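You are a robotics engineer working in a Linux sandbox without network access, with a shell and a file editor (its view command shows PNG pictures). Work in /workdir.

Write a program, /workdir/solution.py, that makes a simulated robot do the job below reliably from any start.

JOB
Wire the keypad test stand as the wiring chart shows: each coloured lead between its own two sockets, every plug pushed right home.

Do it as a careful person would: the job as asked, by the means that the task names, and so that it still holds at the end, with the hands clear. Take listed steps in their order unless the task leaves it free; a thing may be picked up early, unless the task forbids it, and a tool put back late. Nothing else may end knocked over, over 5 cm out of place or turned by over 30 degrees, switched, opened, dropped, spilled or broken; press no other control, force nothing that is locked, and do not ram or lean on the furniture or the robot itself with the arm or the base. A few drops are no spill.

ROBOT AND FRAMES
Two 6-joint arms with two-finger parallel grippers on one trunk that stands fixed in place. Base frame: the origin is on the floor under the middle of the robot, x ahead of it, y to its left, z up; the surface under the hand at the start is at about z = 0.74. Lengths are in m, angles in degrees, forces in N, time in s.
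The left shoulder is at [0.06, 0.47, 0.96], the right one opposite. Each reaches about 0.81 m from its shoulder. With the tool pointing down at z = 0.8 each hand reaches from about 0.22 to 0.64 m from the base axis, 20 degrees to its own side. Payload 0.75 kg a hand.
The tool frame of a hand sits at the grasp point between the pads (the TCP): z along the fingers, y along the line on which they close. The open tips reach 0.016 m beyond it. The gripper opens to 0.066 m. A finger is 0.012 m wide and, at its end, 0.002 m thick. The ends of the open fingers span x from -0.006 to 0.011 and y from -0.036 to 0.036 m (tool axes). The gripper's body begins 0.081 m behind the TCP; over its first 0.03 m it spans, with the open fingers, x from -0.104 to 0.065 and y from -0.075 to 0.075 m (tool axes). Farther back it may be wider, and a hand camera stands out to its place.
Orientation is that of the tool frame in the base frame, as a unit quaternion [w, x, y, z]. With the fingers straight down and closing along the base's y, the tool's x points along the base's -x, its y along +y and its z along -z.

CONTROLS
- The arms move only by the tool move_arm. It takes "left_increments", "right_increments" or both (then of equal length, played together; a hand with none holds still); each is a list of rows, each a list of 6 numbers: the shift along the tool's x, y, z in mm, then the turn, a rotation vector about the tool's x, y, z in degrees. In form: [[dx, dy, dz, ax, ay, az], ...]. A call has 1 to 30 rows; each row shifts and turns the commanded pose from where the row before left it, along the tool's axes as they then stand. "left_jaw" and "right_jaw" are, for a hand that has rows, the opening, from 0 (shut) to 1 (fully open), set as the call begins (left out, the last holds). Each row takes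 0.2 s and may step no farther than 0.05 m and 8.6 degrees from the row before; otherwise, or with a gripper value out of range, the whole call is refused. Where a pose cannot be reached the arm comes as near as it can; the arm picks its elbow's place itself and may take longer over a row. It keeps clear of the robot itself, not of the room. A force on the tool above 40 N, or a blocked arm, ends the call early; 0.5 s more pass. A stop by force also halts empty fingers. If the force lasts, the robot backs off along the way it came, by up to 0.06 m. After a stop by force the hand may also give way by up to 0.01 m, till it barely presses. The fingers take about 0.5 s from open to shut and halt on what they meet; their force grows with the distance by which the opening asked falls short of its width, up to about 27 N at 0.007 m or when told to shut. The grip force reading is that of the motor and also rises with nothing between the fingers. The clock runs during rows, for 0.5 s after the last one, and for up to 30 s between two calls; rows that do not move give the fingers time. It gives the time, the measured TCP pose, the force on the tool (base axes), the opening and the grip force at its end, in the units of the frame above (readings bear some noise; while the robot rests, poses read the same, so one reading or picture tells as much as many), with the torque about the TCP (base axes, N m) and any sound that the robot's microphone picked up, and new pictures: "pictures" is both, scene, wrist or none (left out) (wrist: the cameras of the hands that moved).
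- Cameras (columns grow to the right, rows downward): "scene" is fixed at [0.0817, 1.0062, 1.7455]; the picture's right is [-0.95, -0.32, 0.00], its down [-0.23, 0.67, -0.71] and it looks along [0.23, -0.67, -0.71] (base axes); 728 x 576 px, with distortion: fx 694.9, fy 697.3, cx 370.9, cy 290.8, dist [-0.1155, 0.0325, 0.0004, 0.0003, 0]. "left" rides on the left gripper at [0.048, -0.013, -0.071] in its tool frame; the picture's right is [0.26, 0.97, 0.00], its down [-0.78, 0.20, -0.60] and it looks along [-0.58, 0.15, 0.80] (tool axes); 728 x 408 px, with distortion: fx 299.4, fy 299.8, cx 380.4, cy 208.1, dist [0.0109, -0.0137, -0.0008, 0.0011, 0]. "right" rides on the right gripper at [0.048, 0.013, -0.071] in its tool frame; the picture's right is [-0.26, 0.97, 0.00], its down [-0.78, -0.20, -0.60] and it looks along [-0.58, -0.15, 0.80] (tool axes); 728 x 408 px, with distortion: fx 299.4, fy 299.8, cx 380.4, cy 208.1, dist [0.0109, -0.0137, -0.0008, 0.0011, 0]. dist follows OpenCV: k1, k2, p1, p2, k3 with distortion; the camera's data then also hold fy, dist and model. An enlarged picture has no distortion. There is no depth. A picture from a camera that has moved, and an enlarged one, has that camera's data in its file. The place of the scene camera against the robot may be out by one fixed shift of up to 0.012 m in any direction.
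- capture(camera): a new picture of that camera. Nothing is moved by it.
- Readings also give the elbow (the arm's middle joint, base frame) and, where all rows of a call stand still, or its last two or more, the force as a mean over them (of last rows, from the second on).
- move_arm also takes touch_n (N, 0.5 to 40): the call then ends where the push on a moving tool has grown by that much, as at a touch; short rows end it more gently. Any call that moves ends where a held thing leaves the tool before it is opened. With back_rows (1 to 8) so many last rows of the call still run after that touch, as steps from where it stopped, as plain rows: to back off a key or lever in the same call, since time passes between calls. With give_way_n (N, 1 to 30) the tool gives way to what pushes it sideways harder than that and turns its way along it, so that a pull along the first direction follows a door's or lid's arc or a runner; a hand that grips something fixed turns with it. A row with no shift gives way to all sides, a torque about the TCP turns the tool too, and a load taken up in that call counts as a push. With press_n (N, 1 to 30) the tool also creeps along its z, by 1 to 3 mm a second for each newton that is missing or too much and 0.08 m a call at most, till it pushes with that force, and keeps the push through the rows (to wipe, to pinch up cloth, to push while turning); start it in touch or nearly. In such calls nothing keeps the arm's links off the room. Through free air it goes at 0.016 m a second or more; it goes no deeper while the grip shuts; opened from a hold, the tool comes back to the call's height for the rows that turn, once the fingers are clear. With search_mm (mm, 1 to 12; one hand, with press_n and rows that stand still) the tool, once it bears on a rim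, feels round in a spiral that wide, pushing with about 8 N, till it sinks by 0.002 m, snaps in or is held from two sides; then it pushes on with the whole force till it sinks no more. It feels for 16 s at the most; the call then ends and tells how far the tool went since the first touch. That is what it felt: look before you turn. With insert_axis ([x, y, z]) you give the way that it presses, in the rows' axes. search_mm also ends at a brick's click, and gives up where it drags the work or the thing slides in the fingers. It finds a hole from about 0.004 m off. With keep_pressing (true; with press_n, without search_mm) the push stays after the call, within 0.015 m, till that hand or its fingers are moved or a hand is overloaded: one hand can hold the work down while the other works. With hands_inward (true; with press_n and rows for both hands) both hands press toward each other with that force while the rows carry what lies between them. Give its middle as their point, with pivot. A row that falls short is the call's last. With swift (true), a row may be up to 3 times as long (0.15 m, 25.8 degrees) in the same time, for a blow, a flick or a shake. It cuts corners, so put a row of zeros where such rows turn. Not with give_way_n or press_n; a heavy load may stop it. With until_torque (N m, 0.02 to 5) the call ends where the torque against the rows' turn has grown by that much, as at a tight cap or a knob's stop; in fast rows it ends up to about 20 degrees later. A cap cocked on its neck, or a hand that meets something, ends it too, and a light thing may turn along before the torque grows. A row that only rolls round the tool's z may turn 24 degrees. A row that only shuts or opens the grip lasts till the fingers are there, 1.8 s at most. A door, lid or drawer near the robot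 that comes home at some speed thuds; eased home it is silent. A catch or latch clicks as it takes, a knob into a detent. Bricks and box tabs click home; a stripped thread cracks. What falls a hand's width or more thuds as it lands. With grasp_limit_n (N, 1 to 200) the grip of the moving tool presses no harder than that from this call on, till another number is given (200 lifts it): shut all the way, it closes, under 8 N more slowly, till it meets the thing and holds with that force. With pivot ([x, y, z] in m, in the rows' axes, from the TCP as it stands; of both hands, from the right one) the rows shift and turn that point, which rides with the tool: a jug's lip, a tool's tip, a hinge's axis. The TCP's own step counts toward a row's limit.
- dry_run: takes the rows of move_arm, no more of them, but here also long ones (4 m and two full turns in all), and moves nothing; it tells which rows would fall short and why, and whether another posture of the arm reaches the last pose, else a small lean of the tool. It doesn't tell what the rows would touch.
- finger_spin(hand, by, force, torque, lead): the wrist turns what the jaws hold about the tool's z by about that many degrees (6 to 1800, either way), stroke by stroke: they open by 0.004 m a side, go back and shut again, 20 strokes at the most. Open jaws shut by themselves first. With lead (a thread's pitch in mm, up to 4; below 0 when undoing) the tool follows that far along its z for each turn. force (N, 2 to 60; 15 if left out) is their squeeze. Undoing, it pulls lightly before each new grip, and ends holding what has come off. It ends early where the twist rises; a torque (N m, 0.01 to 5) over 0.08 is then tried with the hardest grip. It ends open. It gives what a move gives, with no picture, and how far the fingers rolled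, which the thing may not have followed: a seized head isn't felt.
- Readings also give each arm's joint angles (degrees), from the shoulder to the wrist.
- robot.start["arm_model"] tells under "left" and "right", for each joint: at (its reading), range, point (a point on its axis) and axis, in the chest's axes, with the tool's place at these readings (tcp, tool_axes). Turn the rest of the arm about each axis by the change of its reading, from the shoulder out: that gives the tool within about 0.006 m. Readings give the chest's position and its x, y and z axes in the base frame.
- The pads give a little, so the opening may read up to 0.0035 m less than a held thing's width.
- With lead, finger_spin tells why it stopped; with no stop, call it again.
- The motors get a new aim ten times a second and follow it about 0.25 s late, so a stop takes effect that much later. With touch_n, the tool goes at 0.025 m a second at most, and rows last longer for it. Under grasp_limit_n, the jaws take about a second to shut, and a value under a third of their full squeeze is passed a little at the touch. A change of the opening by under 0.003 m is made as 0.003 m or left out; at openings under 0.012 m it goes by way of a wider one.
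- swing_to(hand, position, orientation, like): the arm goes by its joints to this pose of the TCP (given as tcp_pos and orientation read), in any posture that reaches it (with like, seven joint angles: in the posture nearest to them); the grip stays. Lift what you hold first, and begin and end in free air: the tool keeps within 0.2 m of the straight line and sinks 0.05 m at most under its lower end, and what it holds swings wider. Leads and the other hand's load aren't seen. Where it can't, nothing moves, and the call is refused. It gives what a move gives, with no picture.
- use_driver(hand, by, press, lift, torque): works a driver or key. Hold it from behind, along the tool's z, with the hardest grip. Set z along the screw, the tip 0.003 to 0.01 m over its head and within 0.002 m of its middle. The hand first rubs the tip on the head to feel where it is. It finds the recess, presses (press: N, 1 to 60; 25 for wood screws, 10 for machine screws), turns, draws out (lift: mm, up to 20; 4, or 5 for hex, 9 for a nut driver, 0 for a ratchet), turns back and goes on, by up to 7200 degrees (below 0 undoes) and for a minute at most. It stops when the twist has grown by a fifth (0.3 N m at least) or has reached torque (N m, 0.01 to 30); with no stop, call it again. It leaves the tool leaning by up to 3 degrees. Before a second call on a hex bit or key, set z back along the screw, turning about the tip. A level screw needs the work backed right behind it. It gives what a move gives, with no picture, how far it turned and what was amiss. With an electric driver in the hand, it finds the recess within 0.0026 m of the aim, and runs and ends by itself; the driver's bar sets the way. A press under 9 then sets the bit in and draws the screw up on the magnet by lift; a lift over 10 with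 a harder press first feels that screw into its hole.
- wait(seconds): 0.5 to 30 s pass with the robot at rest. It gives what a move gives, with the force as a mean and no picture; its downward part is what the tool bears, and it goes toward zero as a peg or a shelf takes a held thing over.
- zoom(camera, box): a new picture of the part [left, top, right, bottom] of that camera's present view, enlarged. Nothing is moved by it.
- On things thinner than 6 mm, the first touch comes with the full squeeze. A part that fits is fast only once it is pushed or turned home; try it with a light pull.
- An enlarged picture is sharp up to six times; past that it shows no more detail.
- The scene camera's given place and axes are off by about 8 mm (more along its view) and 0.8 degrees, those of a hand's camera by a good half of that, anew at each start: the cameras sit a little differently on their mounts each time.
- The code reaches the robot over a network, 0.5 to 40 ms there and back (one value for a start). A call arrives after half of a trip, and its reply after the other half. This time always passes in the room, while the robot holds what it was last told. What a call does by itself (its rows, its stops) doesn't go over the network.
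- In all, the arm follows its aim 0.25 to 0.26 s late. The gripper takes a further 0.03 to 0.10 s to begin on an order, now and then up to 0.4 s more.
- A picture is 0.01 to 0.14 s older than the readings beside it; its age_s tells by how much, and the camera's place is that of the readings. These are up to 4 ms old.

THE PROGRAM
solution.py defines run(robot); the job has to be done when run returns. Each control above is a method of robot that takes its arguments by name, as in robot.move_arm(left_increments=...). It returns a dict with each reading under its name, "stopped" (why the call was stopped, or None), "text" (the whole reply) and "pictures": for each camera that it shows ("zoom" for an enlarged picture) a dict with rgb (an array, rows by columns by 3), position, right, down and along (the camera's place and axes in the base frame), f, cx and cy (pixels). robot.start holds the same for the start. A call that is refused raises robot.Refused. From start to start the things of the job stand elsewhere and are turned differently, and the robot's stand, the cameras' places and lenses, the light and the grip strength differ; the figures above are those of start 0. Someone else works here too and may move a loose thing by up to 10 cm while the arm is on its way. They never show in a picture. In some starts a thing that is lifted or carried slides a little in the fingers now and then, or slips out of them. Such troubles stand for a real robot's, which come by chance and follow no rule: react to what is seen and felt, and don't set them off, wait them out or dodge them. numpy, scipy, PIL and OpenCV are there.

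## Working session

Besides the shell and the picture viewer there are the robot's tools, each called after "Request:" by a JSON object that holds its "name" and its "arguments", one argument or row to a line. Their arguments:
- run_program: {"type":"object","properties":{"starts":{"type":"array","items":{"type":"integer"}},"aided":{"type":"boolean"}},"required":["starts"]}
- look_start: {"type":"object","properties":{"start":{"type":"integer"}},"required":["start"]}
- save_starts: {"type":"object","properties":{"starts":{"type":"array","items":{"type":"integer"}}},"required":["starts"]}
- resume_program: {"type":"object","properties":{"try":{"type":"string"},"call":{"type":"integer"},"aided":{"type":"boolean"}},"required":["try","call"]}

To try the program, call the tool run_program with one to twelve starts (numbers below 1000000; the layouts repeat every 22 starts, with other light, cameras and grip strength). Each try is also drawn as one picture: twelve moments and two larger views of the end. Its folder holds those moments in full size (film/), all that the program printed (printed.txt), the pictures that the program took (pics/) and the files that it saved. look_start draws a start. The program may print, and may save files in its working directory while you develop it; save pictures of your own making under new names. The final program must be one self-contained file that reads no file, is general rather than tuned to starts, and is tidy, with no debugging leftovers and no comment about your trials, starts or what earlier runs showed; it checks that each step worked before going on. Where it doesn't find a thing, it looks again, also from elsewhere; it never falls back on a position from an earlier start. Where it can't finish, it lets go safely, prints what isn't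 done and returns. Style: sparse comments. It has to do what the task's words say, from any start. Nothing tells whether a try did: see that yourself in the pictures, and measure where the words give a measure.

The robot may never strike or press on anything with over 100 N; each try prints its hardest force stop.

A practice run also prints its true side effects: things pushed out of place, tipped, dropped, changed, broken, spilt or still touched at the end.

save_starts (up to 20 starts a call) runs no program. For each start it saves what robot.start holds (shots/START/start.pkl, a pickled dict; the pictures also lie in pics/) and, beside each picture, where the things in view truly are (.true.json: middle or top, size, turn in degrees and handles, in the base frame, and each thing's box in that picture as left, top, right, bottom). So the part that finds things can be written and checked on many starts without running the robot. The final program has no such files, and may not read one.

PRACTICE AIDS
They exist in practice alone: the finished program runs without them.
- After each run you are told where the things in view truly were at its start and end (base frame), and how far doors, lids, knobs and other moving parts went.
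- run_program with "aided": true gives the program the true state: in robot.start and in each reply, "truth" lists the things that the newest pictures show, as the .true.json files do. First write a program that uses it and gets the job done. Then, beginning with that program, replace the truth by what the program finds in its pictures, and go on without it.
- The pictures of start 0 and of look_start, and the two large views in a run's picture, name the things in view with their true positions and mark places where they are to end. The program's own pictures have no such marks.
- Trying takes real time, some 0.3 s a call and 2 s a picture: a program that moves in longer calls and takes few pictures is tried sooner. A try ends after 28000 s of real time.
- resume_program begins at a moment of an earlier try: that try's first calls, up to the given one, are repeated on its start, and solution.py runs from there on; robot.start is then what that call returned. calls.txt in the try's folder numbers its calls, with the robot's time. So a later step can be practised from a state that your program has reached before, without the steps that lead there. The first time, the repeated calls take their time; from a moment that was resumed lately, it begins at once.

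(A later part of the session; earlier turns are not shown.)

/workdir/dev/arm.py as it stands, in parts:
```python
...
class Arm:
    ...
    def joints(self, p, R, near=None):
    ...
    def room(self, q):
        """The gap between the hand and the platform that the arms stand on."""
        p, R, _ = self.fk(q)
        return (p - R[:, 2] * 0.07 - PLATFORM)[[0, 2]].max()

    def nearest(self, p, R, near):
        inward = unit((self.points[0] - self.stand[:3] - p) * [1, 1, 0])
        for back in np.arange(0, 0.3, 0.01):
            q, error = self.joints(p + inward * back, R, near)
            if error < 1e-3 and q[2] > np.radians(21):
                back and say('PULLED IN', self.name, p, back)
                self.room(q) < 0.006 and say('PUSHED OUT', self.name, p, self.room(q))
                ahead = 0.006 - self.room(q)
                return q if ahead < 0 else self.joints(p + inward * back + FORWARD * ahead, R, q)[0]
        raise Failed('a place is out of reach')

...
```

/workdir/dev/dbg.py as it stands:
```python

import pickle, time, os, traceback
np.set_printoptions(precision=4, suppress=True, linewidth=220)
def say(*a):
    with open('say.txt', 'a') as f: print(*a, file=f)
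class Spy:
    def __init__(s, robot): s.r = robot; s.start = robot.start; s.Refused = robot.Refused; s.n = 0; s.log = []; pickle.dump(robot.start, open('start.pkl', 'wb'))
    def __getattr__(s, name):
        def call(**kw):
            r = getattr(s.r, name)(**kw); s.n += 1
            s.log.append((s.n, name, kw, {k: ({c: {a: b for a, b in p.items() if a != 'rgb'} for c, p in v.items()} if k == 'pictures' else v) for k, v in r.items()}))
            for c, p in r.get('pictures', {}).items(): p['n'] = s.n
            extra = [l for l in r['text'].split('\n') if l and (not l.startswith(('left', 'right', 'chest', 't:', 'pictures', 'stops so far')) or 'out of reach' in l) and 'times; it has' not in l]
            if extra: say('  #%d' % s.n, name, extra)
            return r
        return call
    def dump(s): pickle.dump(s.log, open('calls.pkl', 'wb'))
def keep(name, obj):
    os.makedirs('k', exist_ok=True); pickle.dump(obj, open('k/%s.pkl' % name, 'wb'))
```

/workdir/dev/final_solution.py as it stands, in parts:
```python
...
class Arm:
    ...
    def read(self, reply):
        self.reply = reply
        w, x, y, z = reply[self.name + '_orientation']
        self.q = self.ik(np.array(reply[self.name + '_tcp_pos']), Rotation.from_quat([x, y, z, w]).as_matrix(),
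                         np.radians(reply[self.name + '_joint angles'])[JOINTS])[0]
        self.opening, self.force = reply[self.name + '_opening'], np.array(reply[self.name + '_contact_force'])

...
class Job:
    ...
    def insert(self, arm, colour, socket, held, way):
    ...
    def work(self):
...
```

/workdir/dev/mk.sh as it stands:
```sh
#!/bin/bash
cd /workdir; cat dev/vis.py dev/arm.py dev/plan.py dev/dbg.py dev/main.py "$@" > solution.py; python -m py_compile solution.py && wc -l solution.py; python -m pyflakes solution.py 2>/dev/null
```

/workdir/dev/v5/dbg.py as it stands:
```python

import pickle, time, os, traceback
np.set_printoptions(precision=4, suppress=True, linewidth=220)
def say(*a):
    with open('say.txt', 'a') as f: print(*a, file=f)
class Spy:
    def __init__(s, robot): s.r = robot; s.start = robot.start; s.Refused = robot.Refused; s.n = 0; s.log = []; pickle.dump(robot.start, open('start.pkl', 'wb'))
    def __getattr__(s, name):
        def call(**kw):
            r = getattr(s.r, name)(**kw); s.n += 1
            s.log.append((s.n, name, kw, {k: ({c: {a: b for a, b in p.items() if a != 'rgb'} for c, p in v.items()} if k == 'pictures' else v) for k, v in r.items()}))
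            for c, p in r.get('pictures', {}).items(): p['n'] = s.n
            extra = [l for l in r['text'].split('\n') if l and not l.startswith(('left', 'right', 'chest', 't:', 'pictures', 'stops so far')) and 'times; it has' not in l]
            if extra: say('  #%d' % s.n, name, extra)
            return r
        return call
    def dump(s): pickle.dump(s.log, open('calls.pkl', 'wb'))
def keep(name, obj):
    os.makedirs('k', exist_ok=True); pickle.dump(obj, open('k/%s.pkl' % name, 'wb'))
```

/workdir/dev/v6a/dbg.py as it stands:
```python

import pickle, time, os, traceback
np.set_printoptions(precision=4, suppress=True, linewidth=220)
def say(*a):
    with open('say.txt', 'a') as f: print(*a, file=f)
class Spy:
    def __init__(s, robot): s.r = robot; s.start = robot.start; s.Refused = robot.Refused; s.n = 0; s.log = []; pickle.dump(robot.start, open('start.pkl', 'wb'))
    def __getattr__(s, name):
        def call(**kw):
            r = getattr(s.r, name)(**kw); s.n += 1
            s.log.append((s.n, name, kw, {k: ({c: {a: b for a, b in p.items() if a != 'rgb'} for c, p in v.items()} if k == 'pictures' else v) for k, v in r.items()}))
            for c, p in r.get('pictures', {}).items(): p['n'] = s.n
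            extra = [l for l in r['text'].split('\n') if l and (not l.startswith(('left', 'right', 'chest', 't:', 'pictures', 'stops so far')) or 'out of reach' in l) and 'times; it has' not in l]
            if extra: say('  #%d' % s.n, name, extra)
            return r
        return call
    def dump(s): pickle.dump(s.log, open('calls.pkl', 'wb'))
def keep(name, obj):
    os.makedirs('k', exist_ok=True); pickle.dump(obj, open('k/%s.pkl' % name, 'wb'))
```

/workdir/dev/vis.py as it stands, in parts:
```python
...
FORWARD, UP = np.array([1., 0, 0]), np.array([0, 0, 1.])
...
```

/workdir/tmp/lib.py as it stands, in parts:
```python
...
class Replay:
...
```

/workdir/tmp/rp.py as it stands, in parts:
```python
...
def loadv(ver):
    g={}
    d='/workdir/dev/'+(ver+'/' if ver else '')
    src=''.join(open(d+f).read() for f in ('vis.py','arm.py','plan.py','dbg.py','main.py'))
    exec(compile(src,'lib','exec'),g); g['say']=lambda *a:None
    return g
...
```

```bash
cd /workdir && cat > tmp/eq.py <<'E'
import sys; sys.path.insert(0,'/workdir/tmp')
from rp import *
import time
def go(ver,run):
    if ver=='final':
        g={}; exec(compile(open('/workdir/dev/final_solution.py').read(),'final','exec'),g)
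    else: g=loadv(ver)
    r=Replay(run); r.dump=lambda:None; sent=[]; said=[]
    g['say']=lambda *a: said.append(' '.join(map(str,a)))
    class W:
        start=r.start; Refused=r.Refused; n=0
        def dump(s): pass
        def __getattr__(s,name):
            def call(**kw): sent.append((name,kw)); return getattr(r,name)(**kw)
            return call
    t=time.time()
    try: g['Job'](W()).work()
    except Done: pass
    return sent,said,time.time()-t
if __name__=='__main__':
    A,B=sys.argv[1:3]
    for run in sys.argv[3:]:
        a,sa,ta=go(A,run); b,sb,tb=go(B,run); worst=0
        for (n1,k1),(n2,k2) in zip(a,b):
            assert n1==n2 and k1.keys()==k2.keys()
            for k in k1:
                if not isinstance(k1[k],str): worst=max(worst,abs(np.array(k1[k])-np.array(k2[k])).max() if np.shape(k1[k])==np.shape(k2[k]) else 999)
        print(run,len(a),len(b),'worst',worst,'t',round(ta),round(tb)); print('\n'.join([l[:200] for l in sa if l.startswith('refit')][:5])); print([l[:60] for l in sa if l.startswith(('TROUB','RESY','PUSHED'))][:8])
E
(timeout 550 python tmp/eq.py v6a final 018_start44 018_start40 > tmp/a.txt 2>&1 &  timeout 550 python tmp/eq.py v6a final 018_start43 018_start51 > tmp/b.txt 2>&1; wait); cat tmp/a.txt tmp/b.txt
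```

```text
018_start44 306 306 worst 0 t 65 54
refit [0.5156 0.0847 0.7424 1.3504] [[-0.0, -0.0, 0.0, 0.0, -0.0, -0.0], [-0.04, 0.43, 0.19, -3.64, -1.91, 1.1]] last [-0.  -0.   0.6 -0.1  0.1  0. ] 3
refit [0.517  0.0814 0.7426 0.6946] [[-0.0, 0.0, 0.0, 0.0, 0.0, 0.0], [-0.02, 0.42, 0.19, -3.83, -1.61, 1.8]] last [ 0.2 -0.5  0.1 -0.1  0.   0. ] 1
refit [0.5037 0.0966 0.7399 3.3314] [[-0.39, -0.34, -0.44, 2.29, 2.06, 0.1], [1.03, 0.6, 0.39, -3.45, -2.75, 0.47]] last [-0.7  0.  -0.8 -0.  -0.2  0. ] 3
refit [0.5032 0.0976 0.7387 3.4635] [[-0.36, -0.31, -0.29, 2.54, 1.96, -0.01], [1.08, 0.71, 0.43, -3.48, -2.92, 0.48]] last [ 0.2  0.4 -0.6 -0.2 -0.5  0.2] 2
refit [0.5057 0.0928 0.7378 2.4431] [[-0.64, 0.09, -0.4, 2.56, 1.17, -1.03], [0.98, 0.79, 0.45, -3.79, -2.52, 1.46]] last [ 2.5 -1.9  1.8 -0.   0.1 -0.1] 3
['RESYNC [-1.1 -2.   2.6 -1.  -1.5  0.8]', 'RESYNC [ -8.3   6.  -19.6  13.   13.2 -12.5]']
MISMATCH 33 zoom move_arm
MISMATCH 33 zoom move_arm
018_start40 33 33 worst 0 t 14 11
refit [ 0.495  -0.0001  0.74    1.594 ] [[-0.0, -0.0, 0.0, -0.0, -0.0, -0.0], [-0.04, -0.02, -0.03, 4.61, -0.66, 2.45]] last [-0.   0.   0.  -0.1 -0.1  0. ] 2
refit [ 0.4952 -0.001   0.7401  1.3922] [[-0.0, 0.0, 0.0, -0.0, -0.0, -0.0], [-0.04, -0.02, -0.03, 4.56, -0.6, 2.7]] last [ 0.1 -0.1  0.1 -0.  -0.   0. ] 1
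refit [ 0.5094 -0.0146  0.7413  0.0805] [[-0.27, -0.2, 0.64, 0.45, -1.95, -1.15], [-1.81, -0.28, 0.19, 4.66, -0.64, 2.18]] last [ 0.3 -1.7  0.3  0.3  0.   0.1] 4
refit [ 0.5096 -0.0152  0.7414  0.025 ] [[-0.43, -0.25, 0.67, 0.54, -2.14, -1.35], [-1.84, -0.31, 0.22, 4.66, -0.63, 2.2]] last [-0.4 -0.7 -0.1  0.2  0.   0. ] 2
['RESYNC [-0.9 -1.8  2.5 -1.2 -0.9  0.9]', 'RESYNC [-12.5 -10.4  12.4   6.9   2.5 -17.3]', 'RESYNC [ -6.6 -11.4  19.2  -6.6  -5.4 -12.6]', 'RESYNC [ -9.6  -6.6   8.8  -8.1  -0.7 -14.1]', 'RESYNC [-0.8  1.8 -1.6 -5.7  1.4 -5.1]', 'RESYNC [  9.1  11.1 -13.9  -0.9   9.4   6.7]', 'RESYNC [14.2  3.6 -7.7  1.9  3.6 14.4]', 'RESYNC [ 10.9   9.8 -16.1   1.3   6.7  12.6]']
MISMATCH 30 zoom move_arm
MISMATCH 30 zoom move_arm
018_start43 30 30 worst 0 t 16 16
refit [0.4981 0.1398 0.7397 1.2289] [[-0.0, 0.0, 0.0, 0.0, -0.0, 0.0], [-0.03, -0.07, -0.04, 0.62, 0.16, 0.94]] last [ 0.  -0.  -0.1 -0.  -0.   0. ] 2
refit [ 0.5021  0.1339  0.7398 -0.1225] [[0.0, 0.0, -0.0, 0.0, 0.0, 0.0], [0.0, -0.06, -0.05, 0.2, 0.79, 2.46]] last [ 0.4 -0.2  0.1 -0.   0.   0.1] 2
refit [ 0.5002  0.136   0.7401 -0.0199] [[0.55, 0.41, -0.06, -2.65, 1.01, -1.87], [0.22, -0.0, -0.19, 0.19, 0.83, 2.55]] last [ 0.1  1.1  0.2 -0.2  0.1 -0. ] 3
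refit [0.4997 0.1366 0.7403 0.0209] [[0.67, 0.4, -0.14, -2.69, 1.24, -1.78], [0.28, 0.0, -0.22, 0.2, 0.85, 2.56]] last [-0.2  0.9 -0.1 -0.1  0.  -0. ] 1
['RESYNC [-1.3 -2.   2.3 -0.5 -1.   0.1]', 'PUSHED OUT right [-0.2299 -0.05    0.1522] 0.005397030196828']
018_start51 310 310 worst 0 t 54 47
refit [0.5132 0.0889 0.7412 0.9018] [[0.0, -0.0, 0.0, -0.0, 0.0, -0.0], [-0.02, 0.17, 0.06, -1.28, -2.03, 1.18]] last [-0.  -0.   0.3 -0.1  0.1  0. ] 2
refit [0.514  0.0861 0.7414 0.412 ] [[-0.0, 0.0, -0.0, 0.0, 0.0, -0.0], [-0.01, 0.12, 0.06, -1.42, -1.78, 1.7]] last [ 0.  -0.6 -0.2 -0.   0.   0. ] 1
refit [0.51   0.0891 0.742  0.4419] [[0.22, 0.33, -0.23, -3.14, -0.1, 1.63], [0.48, 0.19, -0.16, -1.49, -1.5, 2.09]] last [-0.1  1.   0.3 -0.2  0.1 -0.1] 2
refit [0.5097 0.0896 0.7419 0.4971] [[0.3, 0.34, -0.25, -3.12, 0.02, 1.69], [0.52, 0.21, -0.18, -1.48, -1.52, 2.07]] last [ 0.1  0.6 -0.1 -0.1 -0.1  0. ] 1
refit [0.5093 0.0907 0.742  0.7283] [[0.4, 0.26, -0.19, -3.25, 0.22, 2.07], [0.52, 0.21, -0.19, -1.41, -1.62, 1.84]] last [ 0.1  0.4 -0.3 -0.2  0.4 -0.2] 1
['RESYNC [-1.2 -1.9  2.4 -0.7 -1.1  0.2]']
```

```bash
cd /workdir && python - <<'E'
a=open('dev/arm.py').read()
old='''                ahead = 0.006 - self.room(q)
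                return q if ahead < 0 else self.joints(p + inward * back + FORWARD * ahead, R, q)[0]
'''
assert old in a
a=a.replace(old,'''                lack = 0.006 - self.room(q)
                return q if lack < 0 else self.joints(p + inward * back + (FORWARD + UP) * lack, R, q)[0]
''')
open('dev/arm.py','w').write(a)
E
bash dev/mk.sh; mkdir -p dev/v6; cp dev/{vis,arm,plan,dbg,main}.py dev/v6/
```

```text
1585 solution.py
```

Request:
{"name": "run_program", "arguments": {
  "starts": [40,57,62,45,46,47,48,50,52,54,55,56],
  "aided": false
}}

```text
start 40: the program ran to its end; ended at 518 s after 393 calls; force stops 0; side effects: none; picture: runs/020_start40/film.png
truly, at the start (base frame, m): black test lead middle [0.254, 0.183, 0.743]; black plug middle [0.361, 0.219, 0.746], turned -95.0 degrees; black plug middle [0.355, 0.128, 0.747], turned -96.0 degrees; red test lead middle [0.342, 0.147, 0.743]; red plug middle [0.455, 0.155, 0.746], turned -109.0 degrees; red plug middle [0.425, 0.07, 0.746], turned -109.0 degrees; green test lead middle [0.304, 0.007, 0.743]; green plug middle [0.418, 0.002, 0.746], turned -116.0 degrees; green plug middle [0.379, -0.079, 0.746], turned -116.0 degrees; yellow test lead middle [0.341, -0.209, 0.743]; yellow plug middle [0.431, -0.14, 0.746], turned -77.0 degrees; yellow plug middle [0.453, -0.227, 0.746], turned -76.0 degrees; blue test lead middle [0.289, -0.231, 0.744]; blue plug middle [0.394, -0.193, 0.746], turned -91.0 degrees; blue plug middle [0.394, -0.272, 0.746], turned -89.0 degrees
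truly, at the end (base frame, m): black test lead middle [0.412, 0.059, 0.769]; black plug middle [0.49, 0.175, 0.776], turned -90.0 degrees; black plug middle [0.49, -0.015, 0.776], turned -91.0 degrees; red test lead middle [0.392, 0.141, 0.756]; red plug middle [0.49, 0.217, 0.776], turned -90.0 degrees; red plug middle [0.49, 0.069, 0.776], turned -90.0 degrees; green test lead middle [0.387, 0.083, 0.769]; green plug middle [0.49, 0.133, 0.776], turned -90.0 degrees; green plug middle [0.49, 0.027, 0.776], turned -90.0 degrees; yellow test lead middle [0.388, -0.129, 0.758]; yellow plug middle [0.49, -0.099, 0.776], turned -90.0 degrees; yellow plug middle [0.49, -0.163, 0.776], turned -90.0 degrees; blue test lead middle [0.392, -0.13, 0.758]; blue plug middle [0.49, -0.057, 0.776], turned -90.0 degrees; blue plug middle [0.49, -0.205, 0.776], turned -90.0 degrees; red test weight middle [0.33, 0.475, 0.748], turned -90.0 degrees

start 57: the program ran to its end; ended at 416 s after 318 calls; force stops 0; side effects: none; picture: runs/020_start57/film.png
truly, at the start (base frame, m): black test lead middle [0.307, 0.394, 0.743]; black plug middle [0.372, 0.486, 0.746], turned -56.0 degrees; black plug middle [0.422, 0.411, 0.746], turned -56.0 degrees; red test lead middle [0.253, 0.283, 0.743]; red plug middle [0.344, 0.35, 0.746], turned -77.0 degrees; red plug middle [0.365, 0.263, 0.746], turned -77.0 degrees; green test lead middle [0.26, 0.093, 0.743]; green plug middle [0.358, 0.151, 0.746], turned -83.0 degrees; green plug middle [0.37, 0.062, 0.746], turned -83.0 degrees; yellow test lead middle [0.295, -0.034, 0.743]; yellow plug middle [0.397, 0.017, 0.746], turned -87.0 degrees; yellow plug middle [0.402, -0.073, 0.746], turned -87.0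 degrees; blue test lead middle [0.295, -0.156, 0.743]; blue plug middle [0.407, -0.132, 0.746], turned -101.0 degrees; blue plug middle [0.39, -0.22, 0.746], turned -101.0 degrees; wiring chart middle [0.743, 0.141, 0.873], turned -82.0 degrees
truly, at the end (base frame, m): black test lead middle [0.371, 0.221, 0.769]; black plug middle [0.44, 0.325, 0.776], turned -89.0 degrees; black plug middle [0.44, 0.135, 0.776], turned -90.0 degrees; red test lead middle [0.341, 0.291, 0.757]; red plug middle [0.44, 0.367, 0.776], turned -90.0 degrees; red plug middle [0.44, 0.219, 0.776], turned -90.0 degrees; green test lead middle [0.339, 0.23, 0.757]; green plug middle [0.44, 0.283, 0.776], turned -90.0 degrees; green plug middle [0.44, 0.177, 0.776], turned -90.0 degrees; yellow test lead middle [0.337, 0.027, 0.758]; yellow plug middle [0.44, 0.051, 0.776], turned -90.0 degrees; yellow plug middle [0.44, -0.013, 0.776], turned -90.0 degrees; blue test lead middle [0.357, 0.009, 0.763]; blue plug middle [0.44, -0.055, 0.776], turned -90.0 degrees; blue plug middle [0.44, 0.092, 0.776], turned -89.0 degrees; red test weight middle [0.28, 0.625, 0.748], turned -90.0 degrees

start 62: the program ran to its end; ended at 430 s after 336 calls; force stops 0; side effects: none; picture: runs/020_start62/film.png
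truly, at the start (base frame, m): black test lead middle [0.254, 0.183, 0.743]; black plug middle [0.361, 0.219, 0.746], turned -95.0 degrees; black plug middle [0.355, 0.128, 0.747], turned -96.0 degrees; red test lead middle [0.342, 0.147, 0.743]; red plug middle [0.455, 0.155, 0.746], turned -109.0 degrees; red plug middle [0.425, 0.07, 0.746], turned -109.0 degrees; green test lead middle [0.304, 0.007, 0.743]; green plug middle [0.418, 0.002, 0.746], turned -116.0 degrees; green plug middle [0.379, -0.079, 0.746], turned -116.0 degrees; yellow test lead middle [0.341, -0.209, 0.743]; yellow plug middle [0.431, -0.14, 0.746], turned -77.0 degrees; yellow plug middle [0.453, -0.227, 0.746], turned -76.0 degrees; blue test lead middle [0.289, -0.231, 0.744]; blue plug middle [0.394, -0.193, 0.746], turned -91.0 degrees; blue plug middle [0.394, -0.272, 0.746], turned -89.0 degrees
truly, at the end (base frame, m): black test lead middle [0.396, 0.08, 0.76]; black plug middle [0.49, 0.175, 0.776], turned -89.0 degrees; black plug middle [0.49, -0.015, 0.776], turned -91.0 degrees; red test lead middle [0.393, 0.144, 0.757]; red plug middle [0.49, 0.217, 0.776], turned -91.0 degrees; red plug middle [0.49, 0.069, 0.776], turned -90.0 degrees; green test lead middle [0.387, 0.082, 0.761]; green plug middle [0.49, 0.133, 0.776], turned -90.0 degrees; green plug middle [0.489, 0.027, 0.777], turned -91.0 degrees; yellow test lead middle [0.387, -0.129, 0.758]; yellow plug middle [0.49, -0.099, 0.776], turned -90.0 degrees; yellow plug middle [0.49, -0.163, 0.776], turned -89.0 degrees; blue test lead middle [0.391, -0.131, 0.757]; blue plug middle [0.49, -0.057, 0.776], turned -90.0 degrees; blue plug middle [0.49, -0.205, 0.776], turned -90.0 degrees; red test weight middle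 [0.33, 0.475, 0.748], turned -90.0 degrees

start 45: the program ran to its end; ended at 365 s after 307 calls; force stops 0; side effects: none; picture: runs/020_start45/film.png
truly, at the start (base frame, m): black test lead middle [0.324, 0.364, 0.743]; black plug middle [0.406, 0.443, 0.746], turned -69.0 degrees; black plug middle [0.437, 0.359, 0.746], turned -69.0 degrees; red test lead middle [0.251, 0.085, 0.743]; red plug middle [0.307, 0.174, 0.746], turned -63.0 degrees; red plug middle [0.372, 0.105, 0.746], turned -63.0 degrees; green test lead middle [0.316, 0.086, 0.743]; green plug middle [0.426, 0.115, 0.746], turned -101.0 degrees; green plug middle [0.413, 0.025, 0.746], turned -98.0 degrees; yellow test lead middle [0.285, -0.058, 0.743]; yellow plug middle [0.392, -0.018, 0.746], turned -93.0 degrees; yellow plug middle [0.387, -0.108, 0.746], turned -93.0 degrees; blue test lead middle [0.358, -0.198, 0.743]; blue plug middle [0.472, -0.2, 0.746], turned -114.0 degrees; blue plug middle [0.435, -0.282, 0.746], turned -114.0 degrees; red test weight middle [0.33, 0.575, 0.748], turned -90.0 degrees
truly, at the end (base frame, m): black test lead middle [0.401, 0.179, 0.767]; black plug middle [0.49, 0.085, 0.776], turned -90.0 degrees; black plug middle [0.49, 0.275, 0.776], turned -89.0 degrees; red test lead middle [0.392, 0.244, 0.757]; red plug middle [0.49, 0.317, 0.776], turned -90.0 degrees; red plug middle [0.49, 0.169, 0.776], turned -90.0 degrees; green test lead middle [0.391, 0.168, 0.762]; green plug middle [0.49, 0.233, 0.776], turned -90.0 degrees; green plug middle [0.49, 0.127, 0.776], turned -90.0 degrees; yellow test lead middle [0.387, -0.033, 0.758]; yellow plug middle [0.49, 0.001, 0.776], turned -90.0 degrees; yellow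 plug middle [0.49, -0.063, 0.776], turned -90.0 degrees; blue test lead middle [0.39, -0.032, 0.762]; blue plug middle [0.49, 0.043, 0.776], turned -90.0 degrees; blue plug middle [0.49, -0.105, 0.776], turned -90.0 degrees; tissue box middle [0.66, -0.57, 1.067], turned -87.0 degrees

start 46: the program ran to its end; ended at 429 s after 325 calls; force stops 0; side effects: none; picture: runs/020_start46/film.png
truly, at the start (base frame, m): black test lead middle [0.333, 0.387, 0.743]; black plug middle [0.446, 0.369, 0.746], turned -123.0 degrees; black plug middle [0.397, 0.293, 0.746], turned -123.0 degrees; red test lead middle [0.338, 0.226, 0.743]; red plug middle [0.452, 0.232, 0.746], turned -110.0 degrees; red plug middle [0.421, 0.147, 0.746], turned -110.0 degrees; green test lead middle [0.306, 0.082, 0.743]; green plug middle [0.419, 0.098, 0.746], turned -105.0 degrees; green plug middle [0.395, 0.011, 0.746], turned -105.0 degrees; yellow test lead middle [0.327, -0.123, 0.743]; yellow plug middle [0.435, -0.084, 0.746], turned -93.0 degrees; yellow plug middle [0.43, -0.174, 0.746], turned -93.0 degrees; blue test lead middle [0.469, -0.277, 0.743]; blue plug middle [0.582, -0.262, 0.746], turned -106.0 degrees; blue plug middle [0.557, -0.349, 0.746], turned -106.0 degrees; red test weight middle [0.33, 0.525, 0.748], turned -90.0 degrees
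truly, at the end (base frame, m): black test lead middle [0.407, 0.129, 0.775]; black plug middle [0.49, 0.036, 0.776], turned -91.0 degrees; black plug middle [0.49, 0.225, 0.776], turned -90.0 degrees; red test lead middle [0.391, 0.194, 0.758]; red plug middle [0.49, 0.267, 0.776], turned -90.0 degrees; green test lead middle [0.389, 0.131, 0.757]; green plug middle [0.49, 0.183, 0.776], turned -90.0 degrees; yellow test lead middle [0.387, -0.079, 0.759]; yellow plug middle [0.49, -0.049, 0.776], turned -90.0 degrees; yellow plug middle [0.491, -0.113, 0.776], turned -90.0 degrees; blue test lead middle [0.39, -0.079, 0.762]; blue plug middle [0.49, -0.007, 0.776], turned -90.0 degrees; blue plug middle [0.491, -0.155, 0.776], turned -90.0 degrees; red test weight middle [0.33, 0.525, 0.748], turned -90.0 degrees; blue test weight middle [0.41, 0.56, 0.75], turned -90.0 degrees; green test weight middle [0.41, 0.63, 0.752], turned -90.0 degrees

start 47: the program ran to its end; ended at 416 s after 323 calls; force stops 0; side effects: none; picture: runs/020_start47/film.png
truly, at the start (base frame, m): black test lead middle [0.275, 0.316, 0.741]; black plug middle [0.358, 0.394, 0.746], turned -70.0 degrees; black plug middle [0.389, 0.309, 0.747], turned -70.0 degrees; red test lead middle [0.391, 0.281, 0.743]; red plug middle [0.494, 0.329, 0.746], turned -88.0 degrees; red plug middle [0.497, 0.239, 0.746], turned -88.0 degrees; green test lead middle [0.38, 0.029, 0.743]; green plug middle [0.484, 0.075, 0.746], turned -89.0 degrees; green plug middle [0.485, -0.015, 0.746], turned -89.0 degrees; yellow test lead middle [0.285, 0.067, 0.742]; yellow plug middle [0.386, 0.121, 0.746], turned -85.0 degrees; yellow plug middle [0.393, 0.031, 0.747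], turned -85.0 degrees; blue test lead middle [0.296, -0.133, 0.742]; blue plug middle [0.405, -0.103, 0.746], turned -98.0 degrees; blue plug middle [0.393, -0.192, 0.746], turned -98.0 degrees
truly, at the end (base frame, m): black test lead middle [0.454, 0.243, 0.759]; black plug middle [0.54, 0.325, 0.776], turned -89.0 degrees; black plug middle [0.54, 0.135, 0.776], turned -91.0 degrees; red test lead middle [0.442, 0.289, 0.757]; red plug middle [0.54, 0.367, 0.776], turned -90.0 degrees; red plug middle [0.54, 0.219, 0.776], turned -90.0 degrees; green test lead middle [0.452, 0.233, 0.766]; green plug middle [0.54, 0.177, 0.776], turned -91.0 degrees; green plug middle [0.54, 0.283, 0.776], turned -90.0 degrees; yellow test lead middle [0.437, 0.02, 0.758]; yellow plug middle [0.54, 0.051, 0.776], turned -90.0 degrees; yellow plug middle [0.54, -0.013, 0.776], turned -90.0 degrees; blue test lead middle [0.491, 0.058, 0.772]; blue plug middle [0.54, -0.055, 0.776], turned -91.0 degrees; blue plug middle [0.54, 0.093, 0.776], turned -90.0 degrees; red test weight middle [0.38, 0.625, 0.748], turned -90.0 degrees

start 48: the program ran to its end; ended at 381 s after 309 calls; force stops 0; side effects: none; picture: runs/020_start48/film.png
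truly, at the start (base frame, m): black test lead middle [0.37, 0.462, 0.743]; black plug middle [0.46, 0.532, 0.746], turned -76.0 degrees; black plug middle [0.482, 0.445, 0.746], turned -76.0 degrees; red test lead middle [0.309, 0.192, 0.744]; red plug middle [0.411, 0.241, 0.746], turned -88.0 degrees; red plug middle [0.416, 0.151, 0.746], turned -88.0 degrees; green test lead middle [0.318, 0.142, 0.743]; green plug middle [0.414, 0.204, 0.746], turned -80.0 degrees; green plug middle [0.429, 0.115, 0.746], turned -80.0 degrees; yellow test lead middle [0.272, 0.024, 0.743]; yellow plug middle [0.376, 0.071, 0.746], turned -89.0 degrees; yellow plug middle [0.378, -0.019, 0.746], turned -89.0 degrees; blue test lead middle [0.351, -0.256, 0.743]; blue plug middle [0.417, -0.163, 0.746], turned -59.0 degrees; blue plug middle [0.464, -0.24, 0.746], turned -59.0 degrees; red test weight middle [0.33, 0.625, 0.748], turned -90.0 degrees
truly, at the end (base frame, m): black test lead middle [0.403, 0.237, 0.769]; black plug middle [0.49, 0.135, 0.776], turned -90.0 degrees; black plug middle [0.49, 0.325, 0.776], turned -89.0 degrees; red test lead middle [0.391, 0.291, 0.758]; red plug middle [0.49, 0.367, 0.776], turned -90.0 degrees; red plug middle [0.49, 0.219, 0.776], turned -90.0 degrees; green test lead middle [0.389, 0.222, 0.758]; green plug middle [0.49, 0.283, 0.776], turned -90.0 degrees; green plug middle [0.49, 0.177, 0.776], turned -90.0 degrees; yellow test lead middle [0.387, 0.021, 0.758]; yellow plug middle [0.49, 0.051, 0.776], turned -90.0 degrees; yellow plug middle [0.49, -0.013, 0.776], turned -90.0 degrees; blue test lead middle [0.457, 0.05, 0.773]; blue plug middle [0.49, -0.055, 0.776], turned -91.0 degrees; blue plug middle [0.49,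 0.093, 0.776], turned -90.0 degrees; red test weight middle [0.33, 0.625, 0.748], turned -90.0 degrees

start 50: the program ran to its end; ended at 403 s after 330 calls; force stops 0; side effects: none; picture: runs/020_start50/film.png
truly, at the start (base frame, m): black test lead middle [0.349, 0.469, 0.743]; black plug middle [0.463, 0.459, 0.746], turned -118.0 degrees; black plug middle [0.42, 0.379, 0.746], turned -118.0 degrees; red test lead middle [0.24, 0.165, 0.743]; red plug middle [0.353, 0.183, 0.747], turned -104.0 degrees; red plug middle [0.331, 0.096, 0.746], turned -104.0 degrees; green test lead middle [0.325, 0.166, 0.743]; green plug middle [0.432, 0.203, 0.746], turned -94.0 degrees; green plug middle [0.426, 0.113, 0.746], turned -94.0 degrees; yellow test lead middle [0.298, -0.106, 0.743]; yellow plug middle [0.39, -0.039, 0.746], turned -77.0 degrees; yellow plug middle [0.41, -0.127, 0.746], turned -77.0 degrees; blue test lead middle [0.386, -0.215, 0.743]; blue plug middle [0.5, -0.229, 0.746], turned -121.0 degrees; blue plug middle [0.454, -0.307, 0.746], turned -121.0 degrees
truly, at the end (base frame, m): black test lead middle [0.404, 0.181, 0.774]; black plug middle [0.49, 0.085, 0.776], turned -91.0 degrees; black plug middle [0.49, 0.275, 0.776], turned -90.0 degrees; red test lead middle [0.391, 0.245, 0.76]; red plug middle [0.49, 0.317, 0.776], turned -90.0 degrees; red plug middle [0.49, 0.169, 0.776], turned -90.0 degrees; green test lead middle [0.388, 0.178, 0.758]; green plug middle [0.49, 0.233, 0.776], turned -89.0 degrees; green plug middle [0.49, 0.127, 0.776], turned -90.0 degrees; yellow test lead middle [0.387, -0.033, 0.758]; yellow plug middle [0.49, 0.001, 0.776], turned -89.0 degrees; yellow plug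 middle [0.49, -0.063, 0.776], turned -90.0 degrees; blue test lead middle [0.39, -0.032, 0.761]; blue plug middle [0.49, 0.043, 0.776], turned -89.0 degrees; blue plug middle [0.49, -0.105, 0.776], turned -90.0 degrees; red test weight middle [0.33, 0.575, 0.748], turned -90.0 degrees

start 52: the program ran to its end; ended at 433 s after 341 calls; force stops 0; side effects: none; picture: runs/020_start52/film.png
truly, at the start (base frame, m): black test lead middle [0.315, 0.432, 0.743]; black plug middle [0.429, 0.43, 0.746], turned -114.0 degrees; black plug middle [0.392, 0.348, 0.746], turned -114.0 degrees; red test lead middle [0.249, 0.137, 0.744]; red plug middle [0.319, 0.237, 0.746], turned -56.0 degrees; red plug middle [0.35, 0.155, 0.747], turned -51.0 degrees; green test lead middle [0.275, 0.044, 0.744]; green plug middle [0.37, 0.087, 0.746], turned -94.0 degrees; green plug middle [0.388, 0.003, 0.746], turned -91.0 degrees; yellow test lead middle [0.272, -0.145, 0.743]; yellow plug middle [0.364, -0.077, 0.746], turned -77.0 degrees; yellow plug middle [0.384, -0.165, 0.746], turned -77.0 degrees; blue test lead middle [0.419, -0.357, 0.743]; blue plug middle [0.502, -0.278, 0.746], turned -70.0 degrees; blue plug middle [0.533, -0.363, 0.746], turned -70.0 degrees; wiring chart middle [0.725, -0.007, 0.873], turned -95.0 degrees
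truly, at the end (base frame, m): black test lead middle [0.35, 0.136, 0.765]; black plug middle [0.44, 0.036, 0.776], turned -91.0 degrees; black plug middle [0.44, 0.225, 0.776], turned -89.0 degrees; red test lead middle [0.342, 0.188, 0.757]; red plug middle [0.44, 0.267, 0.776], turned -90.0 degrees; red plug middle [0.44, 0.119, 0.776], turned -90.0 degrees; green test lead middle [0.341, 0.125, 0.759]; green plug middle [0.44, 0.183, 0.776], turned -90.0 degrees; green plug middle [0.44, 0.077, 0.776], turned -90.0 degrees; yellow test lead middle [0.337, -0.082, 0.758]; yellow plug middle [0.44, -0.049, 0.776], turned -90.0 degrees; yellow plug middle [0.441, -0.113, 0.776], turned -90.0 degrees; blue test lead middle [0.34, -0.083, 0.762]; blue plug middle [0.44, -0.007, 0.776], turned -90.0 degrees; blue plug middle [0.441, -0.155, 0.776], turned -90.0 degrees; red test weight middle [0.28, 0.525, 0.748], turned -90.0 degrees

start 54: the program ran to its end; ended at 470 s after 354 calls; force stops 1, the hardest at 43 N; side effects: none; picture: runs/020_start54/film.png
truly, at the start (base frame, m): black test lead middle [0.253, 0.344, 0.743]; black plug middle [0.365, 0.36, 0.746], turned -105.0 degrees; black plug middle [0.342, 0.274, 0.746], turned -105.0 degrees; red test lead middle [0.345, 0.193, 0.743]; red plug middle [0.453, 0.226, 0.746], turned -96.0 degrees; red plug middle [0.444, 0.137, 0.746], turned -96.0 degrees; green test lead middle [0.341, -0.069, 0.743]; green plug middle [0.44, -0.013, 0.746], turned -84.0 degrees; green plug middle [0.449, -0.102, 0.746], turned -84.0 degrees; yellow test lead middle [0.251, -0.094, 0.743]; yellow plug middle [0.357, -0.061, 0.747], turned -91.0 degrees; yellow plug middle [0.356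, -0.13, 0.746], turned -89.0 degrees; blue test lead middle [0.308, -0.228, 0.743]; blue plug middle [0.423, -0.222, 0.746], turned -107.0 degrees; blue plug middle [0.39, -0.305, 0.746], turned -111.0 degrees; red test weight middle [0.33, 0.525, 0.748], turned -90.0 degrees
truly, at the end (base frame, m): black test lead middle [0.425, 0.139, 0.765]; black plug middle [0.49, 0.035, 0.776], turned -90.0 degrees; black plug middle [0.49, 0.225, 0.776], turned -89.0 degrees; red test lead middle [0.391, 0.192, 0.758]; red plug middle [0.49, 0.267, 0.776], turned -90.0 degrees; red plug middle [0.49, 0.119, 0.776], turned -90.0 degrees; green test lead middle [0.405, 0.156, 0.775]; green plug middle [0.49, 0.077, 0.776], turned -90.0 degrees; green plug middle [0.49, 0.183, 0.776], turned -90.0 degrees; yellow test lead middle [0.399, -0.042, 0.764]; yellow plug middle [0.49, -0.049, 0.776], turned -90.0 degrees; yellow plug middle [0.49, -0.113, 0.776], turned -90.0 degrees; blue test lead middle [0.39, -0.079, 0.762]; blue plug middle [0.49, -0.007, 0.776], turned -90.0 degrees; blue plug middle [0.49, -0.155, 0.776], turned -90.0 degrees; red test weight middle [0.33, 0.525, 0.748], turned -90.0 degrees

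start 55: the program ran to its end; ended at 372 s after 293 calls; force stops 0; side effects: none; picture: runs/020_start55/film.png
truly, at the start (base frame, m): black test lead middle [0.459, 0.35, 0.743]; black plug middle [0.533, 0.436, 0.746], turned -64.0 degrees; black plug middle [0.572, 0.355, 0.746], turned -64.0 degrees; red test lead middle [0.26, 0.124, 0.744]; red plug middle [0.371, 0.153, 0.746], turned -99.0 degrees; red plug middle [0.357, 0.064, 0.746], turned -99.0 degrees; green test lead middle [0.287, 0.054, 0.743]; green plug middle [0.393, 0.097, 0.746], turned -91.0 degrees; green plug middle [0.391, 0.007, 0.746], turned -91.0 degrees; yellow test lead middle [0.29, -0.097, 0.743]; yellow plug middle [0.391, -0.044, 0.746], turned -85.0 degrees; yellow plug middle [0.398, -0.133, 0.746], turned -85.0 degrees; blue test lead middle [0.347, -0.248, 0.743]; blue plug middle [0.461, -0.238, 0.746], turned -109.0 degrees; blue plug middle [0.432, -0.324, 0.746], turned -109.0 degrees
truly, at the end (base frame, m): black test lead middle [0.426, 0.139, 0.771]; black plug middle [0.49, 0.225, 0.776], turned -89.0 degrees; black plug middle [0.49, 0.035, 0.776], turned -90.0 degrees; red test lead middle [0.391, 0.187, 0.758]; red plug middle [0.49, 0.267, 0.776], turned -90.0 degrees; red plug middle [0.49, 0.119, 0.776], turned -90.0 degrees; green test lead middle [0.388, 0.128, 0.758]; green plug middle [0.49, 0.183, 0.776], turned -90.0 degrees; green plug middle [0.49, 0.077, 0.776], turned -90.0 degrees; yellow test lead middle [0.387, -0.081, 0.758]; yellow plug middle [0.491, -0.049, 0.776], turned -90.0 degrees; yellow plug middle [0.491, -0.113, 0.776], turned -90.0 degrees; blue test lead middle [0.39, -0.081, 0.762]; blue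 plug middle [0.49, -0.007, 0.776], turned -90.0 degrees; blue plug middle [0.491, -0.155, 0.776], turned -90.0 degrees; red test weight middle [0.33, 0.525, 0.748], turned -90.0 degrees

start 56: the program ran to its end; ended at 633 s after 446 calls; force stops 0; side effects: none; picture: runs/020_start56/film.png
truly, at the start (base frame, m): black test lead middle [0.47, 0.353, 0.743]; black plug middle [0.569, 0.409, 0.746], turned -84.0 degrees; black plug middle [0.578, 0.319, 0.746], turned -84.0 degrees; red test lead middle [0.286, 0.209, 0.743]; red plug middle [0.392, 0.25, 0.746], turned -92.0 degrees; red plug middle [0.389, 0.16, 0.746], turned -92.0 degrees; green test lead middle [0.3, 0.027, 0.743]; green plug middle [0.41, 0.057, 0.746], turned -98.0 degrees; green plug middle [0.397, -0.031, 0.746], turned -99.0 degrees; yellow test lead middle [0.271, -0.026, 0.744]; yellow plug middle [0.377, 0.015, 0.746], turned -89.0 degrees; yellow plug middle [0.375, -0.072, 0.746], turned -94.0 degrees; blue test lead middle [0.241, -0.132, 0.742]; blue plug middle [0.355, -0.128, 0.746], turned -111.0 degrees; blue plug middle [0.323, -0.211, 0.746], turned -111.0 degrees; red test weight middle [0.33, 0.525, 0.748], turned -90.0 degrees
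truly, at the end (base frame, m): black test lead middle [0.288, 0.233, 0.746]; black plug middle [0.372, 0.232, 0.746], turned 120.0 degrees; black plug middle [0.397, 0.284, 0.746], turned 117.0 degrees; red test lead middle [0.278, 0.117, 0.743]; red plug middle [0.342, 0.192, 0.746], turned -62.0 degrees; red plug middle [0.386, 0.16, 0.746], turned -55.0 degrees; green test lead middle [0.263, -0.058, 0.743]; green plug middle [0.302, 0.043, 0.746], turned -43.0 degrees; green plug middle [0.373, -0.011, 0.746], turned -52.0 degrees; yellow test lead middle [0.387, -0.079, 0.758]; yellow plug middle [0.49, -0.049, 0.776], turned -90.0 degrees; yellow plug middle [0.49, -0.113, 0.776], turned -90.0 degrees; blue test lead middle [0.391, -0.083, 0.759]; blue plug middle [0.49, -0.007, 0.776], turned -89.0 degrees; blue plug middle [0.49, -0.155, 0.776], turned -90.0 degrees; blue test weight middle [0.41, 0.56, 0.75], turned -90.0 degrees
Stopped early: division by zero
Not done: the red plug for socket 1 from the left is not home (the red plug would not go into its socket).
Not done: the black plug for socket 2 from the left is not home (the black plug would not go into its socket).
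Not done: the green plug for socket 3 from the left is not home (the green plug would not go into its socket).
Not done: the red plug for socket 4 from the left is not home (the red plug would not go into its socket).
Not done: the green plug for socket 5 from the left is not home (the green plug would not go into its socket).
Not done: the black plug for socket 6 from the left is not home (the black plug would not go into its socket).
Not done: the blue plug for socket 7 from the left is not home (the blue plug was missed).
Not done: the yellow plug for socket 8 from the left is not home (it could not be confirmed).
Not done: the yellow plug for socket 9 from the left is not home (it could not be confirmed).
Not done: the blue plug for socket 10 from the left is not home (the blue plug was missed).
```

```bash
cd /workdir && python tmp/sum.py 020
```

```text
020_start40 X blared:red | X yelblu:yel | blu69/66 p21x5 | blu6/108 slide35 b p22x6 | yel78/154 p22x6 | yel8/198 p24x7 | bla15/244 p21x5 | bla5/289 slide-28 p24x8 | red03/344 TOW | red03/360 p19x4 | red0/400 p22x6 | gre24/444 slide-21 PUTBACK RESY !!another cord hangs on green plug | gre24/475 RESY TOW | gre24/493 p19x4 | gre4/533 slide-28 empty !!green was missed | gre4/561 p21x5 | che/606 REGRIP b REGRIP b p28x28 | DONE [0, 1, 2, 3, 4, 5, 6, 7, 8, 9] Coun 

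020_start45 X redgre:gre | red03/62 p22x6 | red3/106 slide07 p19x4 | gre24/147 p21x5 | gre4/191 p22x6 | bla15/242 p24x7 | bla5/288 MISS p21x7 | yel78/354 p19x4 | yel7/400 b p21x5 | blu69/450 p21x5 | blu9/499 MISS p22x8 | che/573 | DONE [0, 1, 2, 3, 4, 5, 6, 7, 8, 9] Coun 

020_start46 yel78/59 p19x4 | yel8/100 p19x4 | blu69/140 TOW | gre24/156 p24x8 | gre4/205 p21x5 | blu69/249 b p21x5 | blu9/293 p22x6 | red03/339 p24x7 | red3/388 p19x4 | bla15/428 p21x5 | bla5/476 !!black does not lie as it was seen | bla5/486 !!black does not lie as it was seen | bla5/510 !!no loose black was found | bla5/550 b p22x6 | che/606 | DONE [0, 1, 2, 3, 4, 5, 6, 7, 8, 9] Coun 

020_start47 X blared:red | X yelgre:gre | yel78/65 b p21x5 | yel8/108 slide14 b p22x6 | gre24/160 p24x7 | gre2/210 p21x5 | blu69/255 p19x4 | blu6/296 SET | blu6/313 b p24x8 | bla15/362 p21x5 | bla5/404 slide-14 p24x7 | red03/451 p22x6 | red0/497 slide-07 b PUTBACK !!stopped in row 4 (left hand): arm was blocke | red0/537 TOW | red0/554 p21x5 | che/596 | DONE [0, 1, 2, 3, 4, 5, 6, 7, 8, 9] Coun 

020_start48 X redgre:gre | yel78/62 b p24x7 | yel8/115 p21x5 | blu69/164 p21x5 | blu6/208 SET | blu6/225 p22x6 | red03/272 p22x6 | red0/316 p24x8 | gre24/364 p21x5 | gre4/407 slide-28 p26x11 | bla15/466 MISS p21x8 | bla5/532 p21x5 | che/576 | DONE [0, 1, 2, 3, 4, 5, 6, 7, 8, 9] Coun 

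020_start50 X redgre:gre | yel78/66 MISS b p24x10 | yel7/149 p24x7 | blu69/201 TOW | blu69/218 b p26x11 | blu9/285 b p24x7 | red03/332 p24x9 | red3/385 p21x5 | gre24/433 p22x6 | gre2/483 p22x6 | bla15/527 p24x7 | bla5/573 p21x5 | che/621 | DONE [0, 1, 2, 3, 4, 5, 6, 7, 8, 9] Coun 

020_start52 X redgre:gre | red03/62 p21x5 | red0/104 p24x7 | gre24/150 p21x5 | gre2/192 TOW | gre2/222 p21x5 | bla15/264 MISS p24x11 | bla5/341 b p24x7 | yel78/394 p21x5 | yel7/439 p19x4 | blu69/481 TOW | blu69/497 TOW | blu69/513 MISS b p22x8 | blu9/589 p21x5 | che/631 | DONE [0, 1, 2, 3, 4, 5, 6, 7, 8, 9] Coun 

020_start54 X yelgre:gre | red03/62 p21x5 | red0/105 p24x8 | bla15/153 p24x8 | bla5/201 p21x5 | yel78/249 slide14 p22x6 | yel7/301 slide-28 MISS p22x9 | gre24/376 p22x6 | gre2/430 TOW | gre2/451 TOW empty empty empty !!green cord was missed | gre2/477 STOP(the force on the t) PUTBACK RESY !!stopped in row 13 (left hand): force on tool | gre2/499 TOW | gre2/518 slide-07 p21x5 | blu69/561 b p21x5 | blu9/605 p21x5 | che/649 | DONE [0, 1, 2, 3, 4, 5, 6, 7, 8, 9] Coun 

020_start55 X redgre:gre | yel78/62 p22x6 | yel7/107 p21x5 | blu69/155 p22x6 | blu9/201 p21x5 | red03/243 p22x6 | red0/292 p22x6 | gre24/336 p21x5 | gre2/382 TOW | gre2/413 p22x6 | bla15/457 p24x7 | bla5/503 p19x4 | che/543 | DONE [0, 1, 2, 3, 4, 5, 6, 7, 8, 9] Coun 

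020_start56 X yelgre:gre | red03/65 PUTBACK !!red would not go into its socket | red03/115 TOW | red03/132 PUTBACK !!red would not go into its socket | red03/184 TOW | red03/201 PUTBACK !!red would not go into its socket | red03/251 TOW | yel78/268 MISS b p24x10 | yel7/346 b p21x5 | blu69/389 p19x4 | blu6/433 slide35 empty !!blue was missed | blu6/448 slide07 b p22x6 | gre24/498 PUTBACK !!green would not go into its socket | gre24/549 TOW | gre24/566 PUTBACK !!green would not go into its socket | gre24/618 TOW | gre24/635 PUTBACK !!green would not go into its socket | gre24/685 TOW | bla15/702 PUTBACK !!black would not go into its socket | bla15/756 TOW | bla15/772 PUTBACK !!black would not go into its socket | bla15/822 TOW | bla15/839 PUTBACK !!black would not go into its socket | ZeroDivisionError: division by zero | DONE [] Counter({'red': 4, 'green': 4, ' 

020_start57 red03/59 p22x6 | red0/103 slide-07 TOW empty empty empty !!red cord was missed | red0/128 slide-28 p21x5 | gre24/171 p21x5 | gre4/213 p19x4 | bla15/255 slide-14 TOW | bla15/276 !!black does not lie as it was seen | bla15/286 p21x5 | bla5/332 slide07 p21x5 | yel78/387 b p21x5 | yel8/436 b p24x7 | blu69/492 p21x5 | blu6/538 b p22x6 | che/590 | DONE [0, 1, 2, 3, 4, 5, 6, 7, 8, 9] Coun 

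020_start62 X blared:red | X yelblu:yel | blu69/66 MISS p24x12 | blu6/146 slide35 p22x6 | yel78/197 p21x5 | yel8/245 p21x5 | bla15/293 p24x7 | bla5/340 slide-21 p19x4 | red03/381 b p21x5 | red0/426 TOW | red0/442 p21x5 | gre24/484 slide-28 TOW | gre24/511 p24x7 | gre4/566 slide-14 b p22x6 | che/623 | DONE [0, 1, 2, 3, 4, 5, 6, 7, 8, 9] Coun 
```

```bash
cd /workdir && sed -n 1,114p runs/020_start56/say.txt | grep -vE '^(left|right) t|plugs|first' | sed -E 's/np\.float64//g; s/np\.int64//g' | cut -c1-200; grep -h '^mount' runs/01[678]_*/say.txt runs/020_*/say.txt | awk '{print $(NF-1)}' | sort -n | uniq -c | tr '\n' ';'
```

```text
mount right [2.6203 2.1411 1.2652] [-0.067  -0.0926  0.3066] 110 112
found [0, 1, 2, 3, 4, 5, 6, 7, 8, 9, 10]
refit [ 0.5062  0.0368  0.7404 -0.1043] [[0.0, 0.0, 0.0, -0.0, 0.0, -0.0], [0.0, 0.07, 0.03, 1.19, -0.71, 0.54]] last [-0.  -0.   0.1 -0.  -0.  -0. ] 2
found [0, 1, 2, 3, 4, 5, 6, 7, 8, 9, 10]
refit [0.5056 0.0376 0.7404 0.0843] [[-0.0, -0.0, -0.0, 0.0, 0.0, 0.0], [-0.0, 0.04, 0.02, 1.28, -0.73, 0.32]] last [-0.3  0.1 -0.3  0.  -0.   0. ] 1
mount left [-0.5321 -8.218  -3.2805] [-0.378   0.0627  0.0213] 112 112
found [0, 1, 2, 3, 4, 5, 6, 7, 8, 9, 10]
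refit [0.5066 0.0399 0.7406 1.3141] [[-0.28, -0.14, 0.44, 1.22, 0.23, -4.72], [-0.37, -0.15, 0.3, 1.7, -1.48, -1.27]] last [-0.  -1.2  0.   0.2 -0.1  0.1] 3
found [1, 2, 3, 4, 5, 6, 7, 8, 9, 10]
refit [0.5068 0.0385 0.7405 1.0288] [[-0.47, -0.13, 0.46, 1.42, 0.02, -5.3], [-0.36, -0.17, 0.34, 1.61, -1.34, -0.97]] last [-0.4 -0.9  0.1 -0.  -0.   0. ] 2
wiring {0: 'red', 1: 'black', 2: 'green', 3: 'red', 4: 'green', 5: 'black', 6: 'blue', 7: 'yellow', 8: 'yellow', 9: 'blue'}
   pieces ('yellow', 'green') [(1), (2)]
crossing yellow green lower green call 27
   pieces ('yellow', 'blue') [(1), (1)]
crossing yellow blue lower None call 28
lying {'black': [(1.24, [77.0, 376.0], 5), (1.08, [86.0, 285.0], 5)], 'red': [(1.25, [-98.0, 220.0], 0), (1.25, [-104.0, 128.0], -5)], 'yellow': [(1.25, [-116.0, -108.0], -5), (1.25, [-115.0, -22.0], 
===== red [0, 3] call 28
   options [(0.55, [-0.097, 0.219], 0, 'left', 15, True), (4.38, [-0.097, 0.219], 3, 'left', 15, True), (4.25, [-0.105, 0.13], 0, 'left', 15, True), (0.6, [-0.105, 0.13], 3, 'left', 15, True)]
   lying Fit(count=(180), share=(0.9523809523809523), origin=array([-0.0971,  0.2137,  0.0048]), axis=array([ 0.9989, -0.0432, -0.0207]))
   pick [-0.0971  0.2137  0.0048] [ 0.999 -0.043 -0.021] ahead 0.000 0.028 crowd 0.00 -> 0.00
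   closed 0.0115 33.3 [ 1.8389 -1.2644  0.5829]
   shift [ 0.  11.6 -4.4] 0.55 4
   held [-14.0003   0.      16.1799] [-0.9578  0.      0.2875] -> [-16.6979   0.2327  16.5615] [-0.9711 -0.0019  0.2387] 76 0.89
      tip [-17.5  -0.1   0.8] [0.3 3.2] F [-2.   1.5  1. ]  []
   shift [ 0.  12.  -6.4] 0.54 0
   held [-16.6979   0.2327  16.5615] [-0.9711 -0.0019  0.2387] -> [-16.6971   0.187   16.6134] [-0.9708 -0.0031  0.2397] 79 0.89
      tip [-20.2   1.3  -0.7] [0.1 0.7] F [-2.3  1.5  0.2]  []
   shift [  0.   12.  -10.8] 0.54 0
   held [-16.6971   0.187   16.6134] [-0.9708 -0.0031  0.2397] -> [-16.8045   0.022   16.6695] [-0.9722 -0.0091  0.2338] 86 0.91
      tip [-23.3   3.5  -2.5] [-0.3  0.6] F [ 2.1 -1.1 -1.7]  []
   shift [ 0.   9.6 -4.8] 0.56 5
   held [-16.8045   0.022   16.6695] [-0.9722 -0.0091  0.2338] -> [-16.7514   0.2184  16.5101] [-0.9724 -0.0035  0.2334] 73 0.89
      tip [-19.8  -3.6   2.9] [-0.   0.5] F [-2.7  1.3  0.5]  []
   shift [ 0.   8.8 -8.8] 0.56 0
   held [-16.7514   0.2184  16.5101] [-0.9724 -0.0035  0.2334] -> [-16.7731   0.0869  16.6562] [-0.9717 -0.0065  0.236 ] 80 0.91
      tip [-22.3  -1.4  -1.6] [-0.3  0.5] F [ 0.6 -1.3  1.3]  []
   shift [ 0.  11.6 -8.8] 0.48 0
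   held [-16.7731   0.0869  16.6562] [-0.9717 -0.0065  0.236 ] -> [-16.8124   0.044   16.6897] [-0.9723 -0.0088  0.2334] 87 0.91
      tip [-21.6   8.6  -0.7] [-0.   0.1] F [ 3.4 -2.3 -2.1]  []
PUT BACK
TROUBLE the red plug would not go into its socket 

      1 98;      1 100;      2 101;      3 105;      1 106;      3 107;      6 108;     13 109;     12 110;      9 111;     10 112;     11 113;      6 114;      2 115;
```

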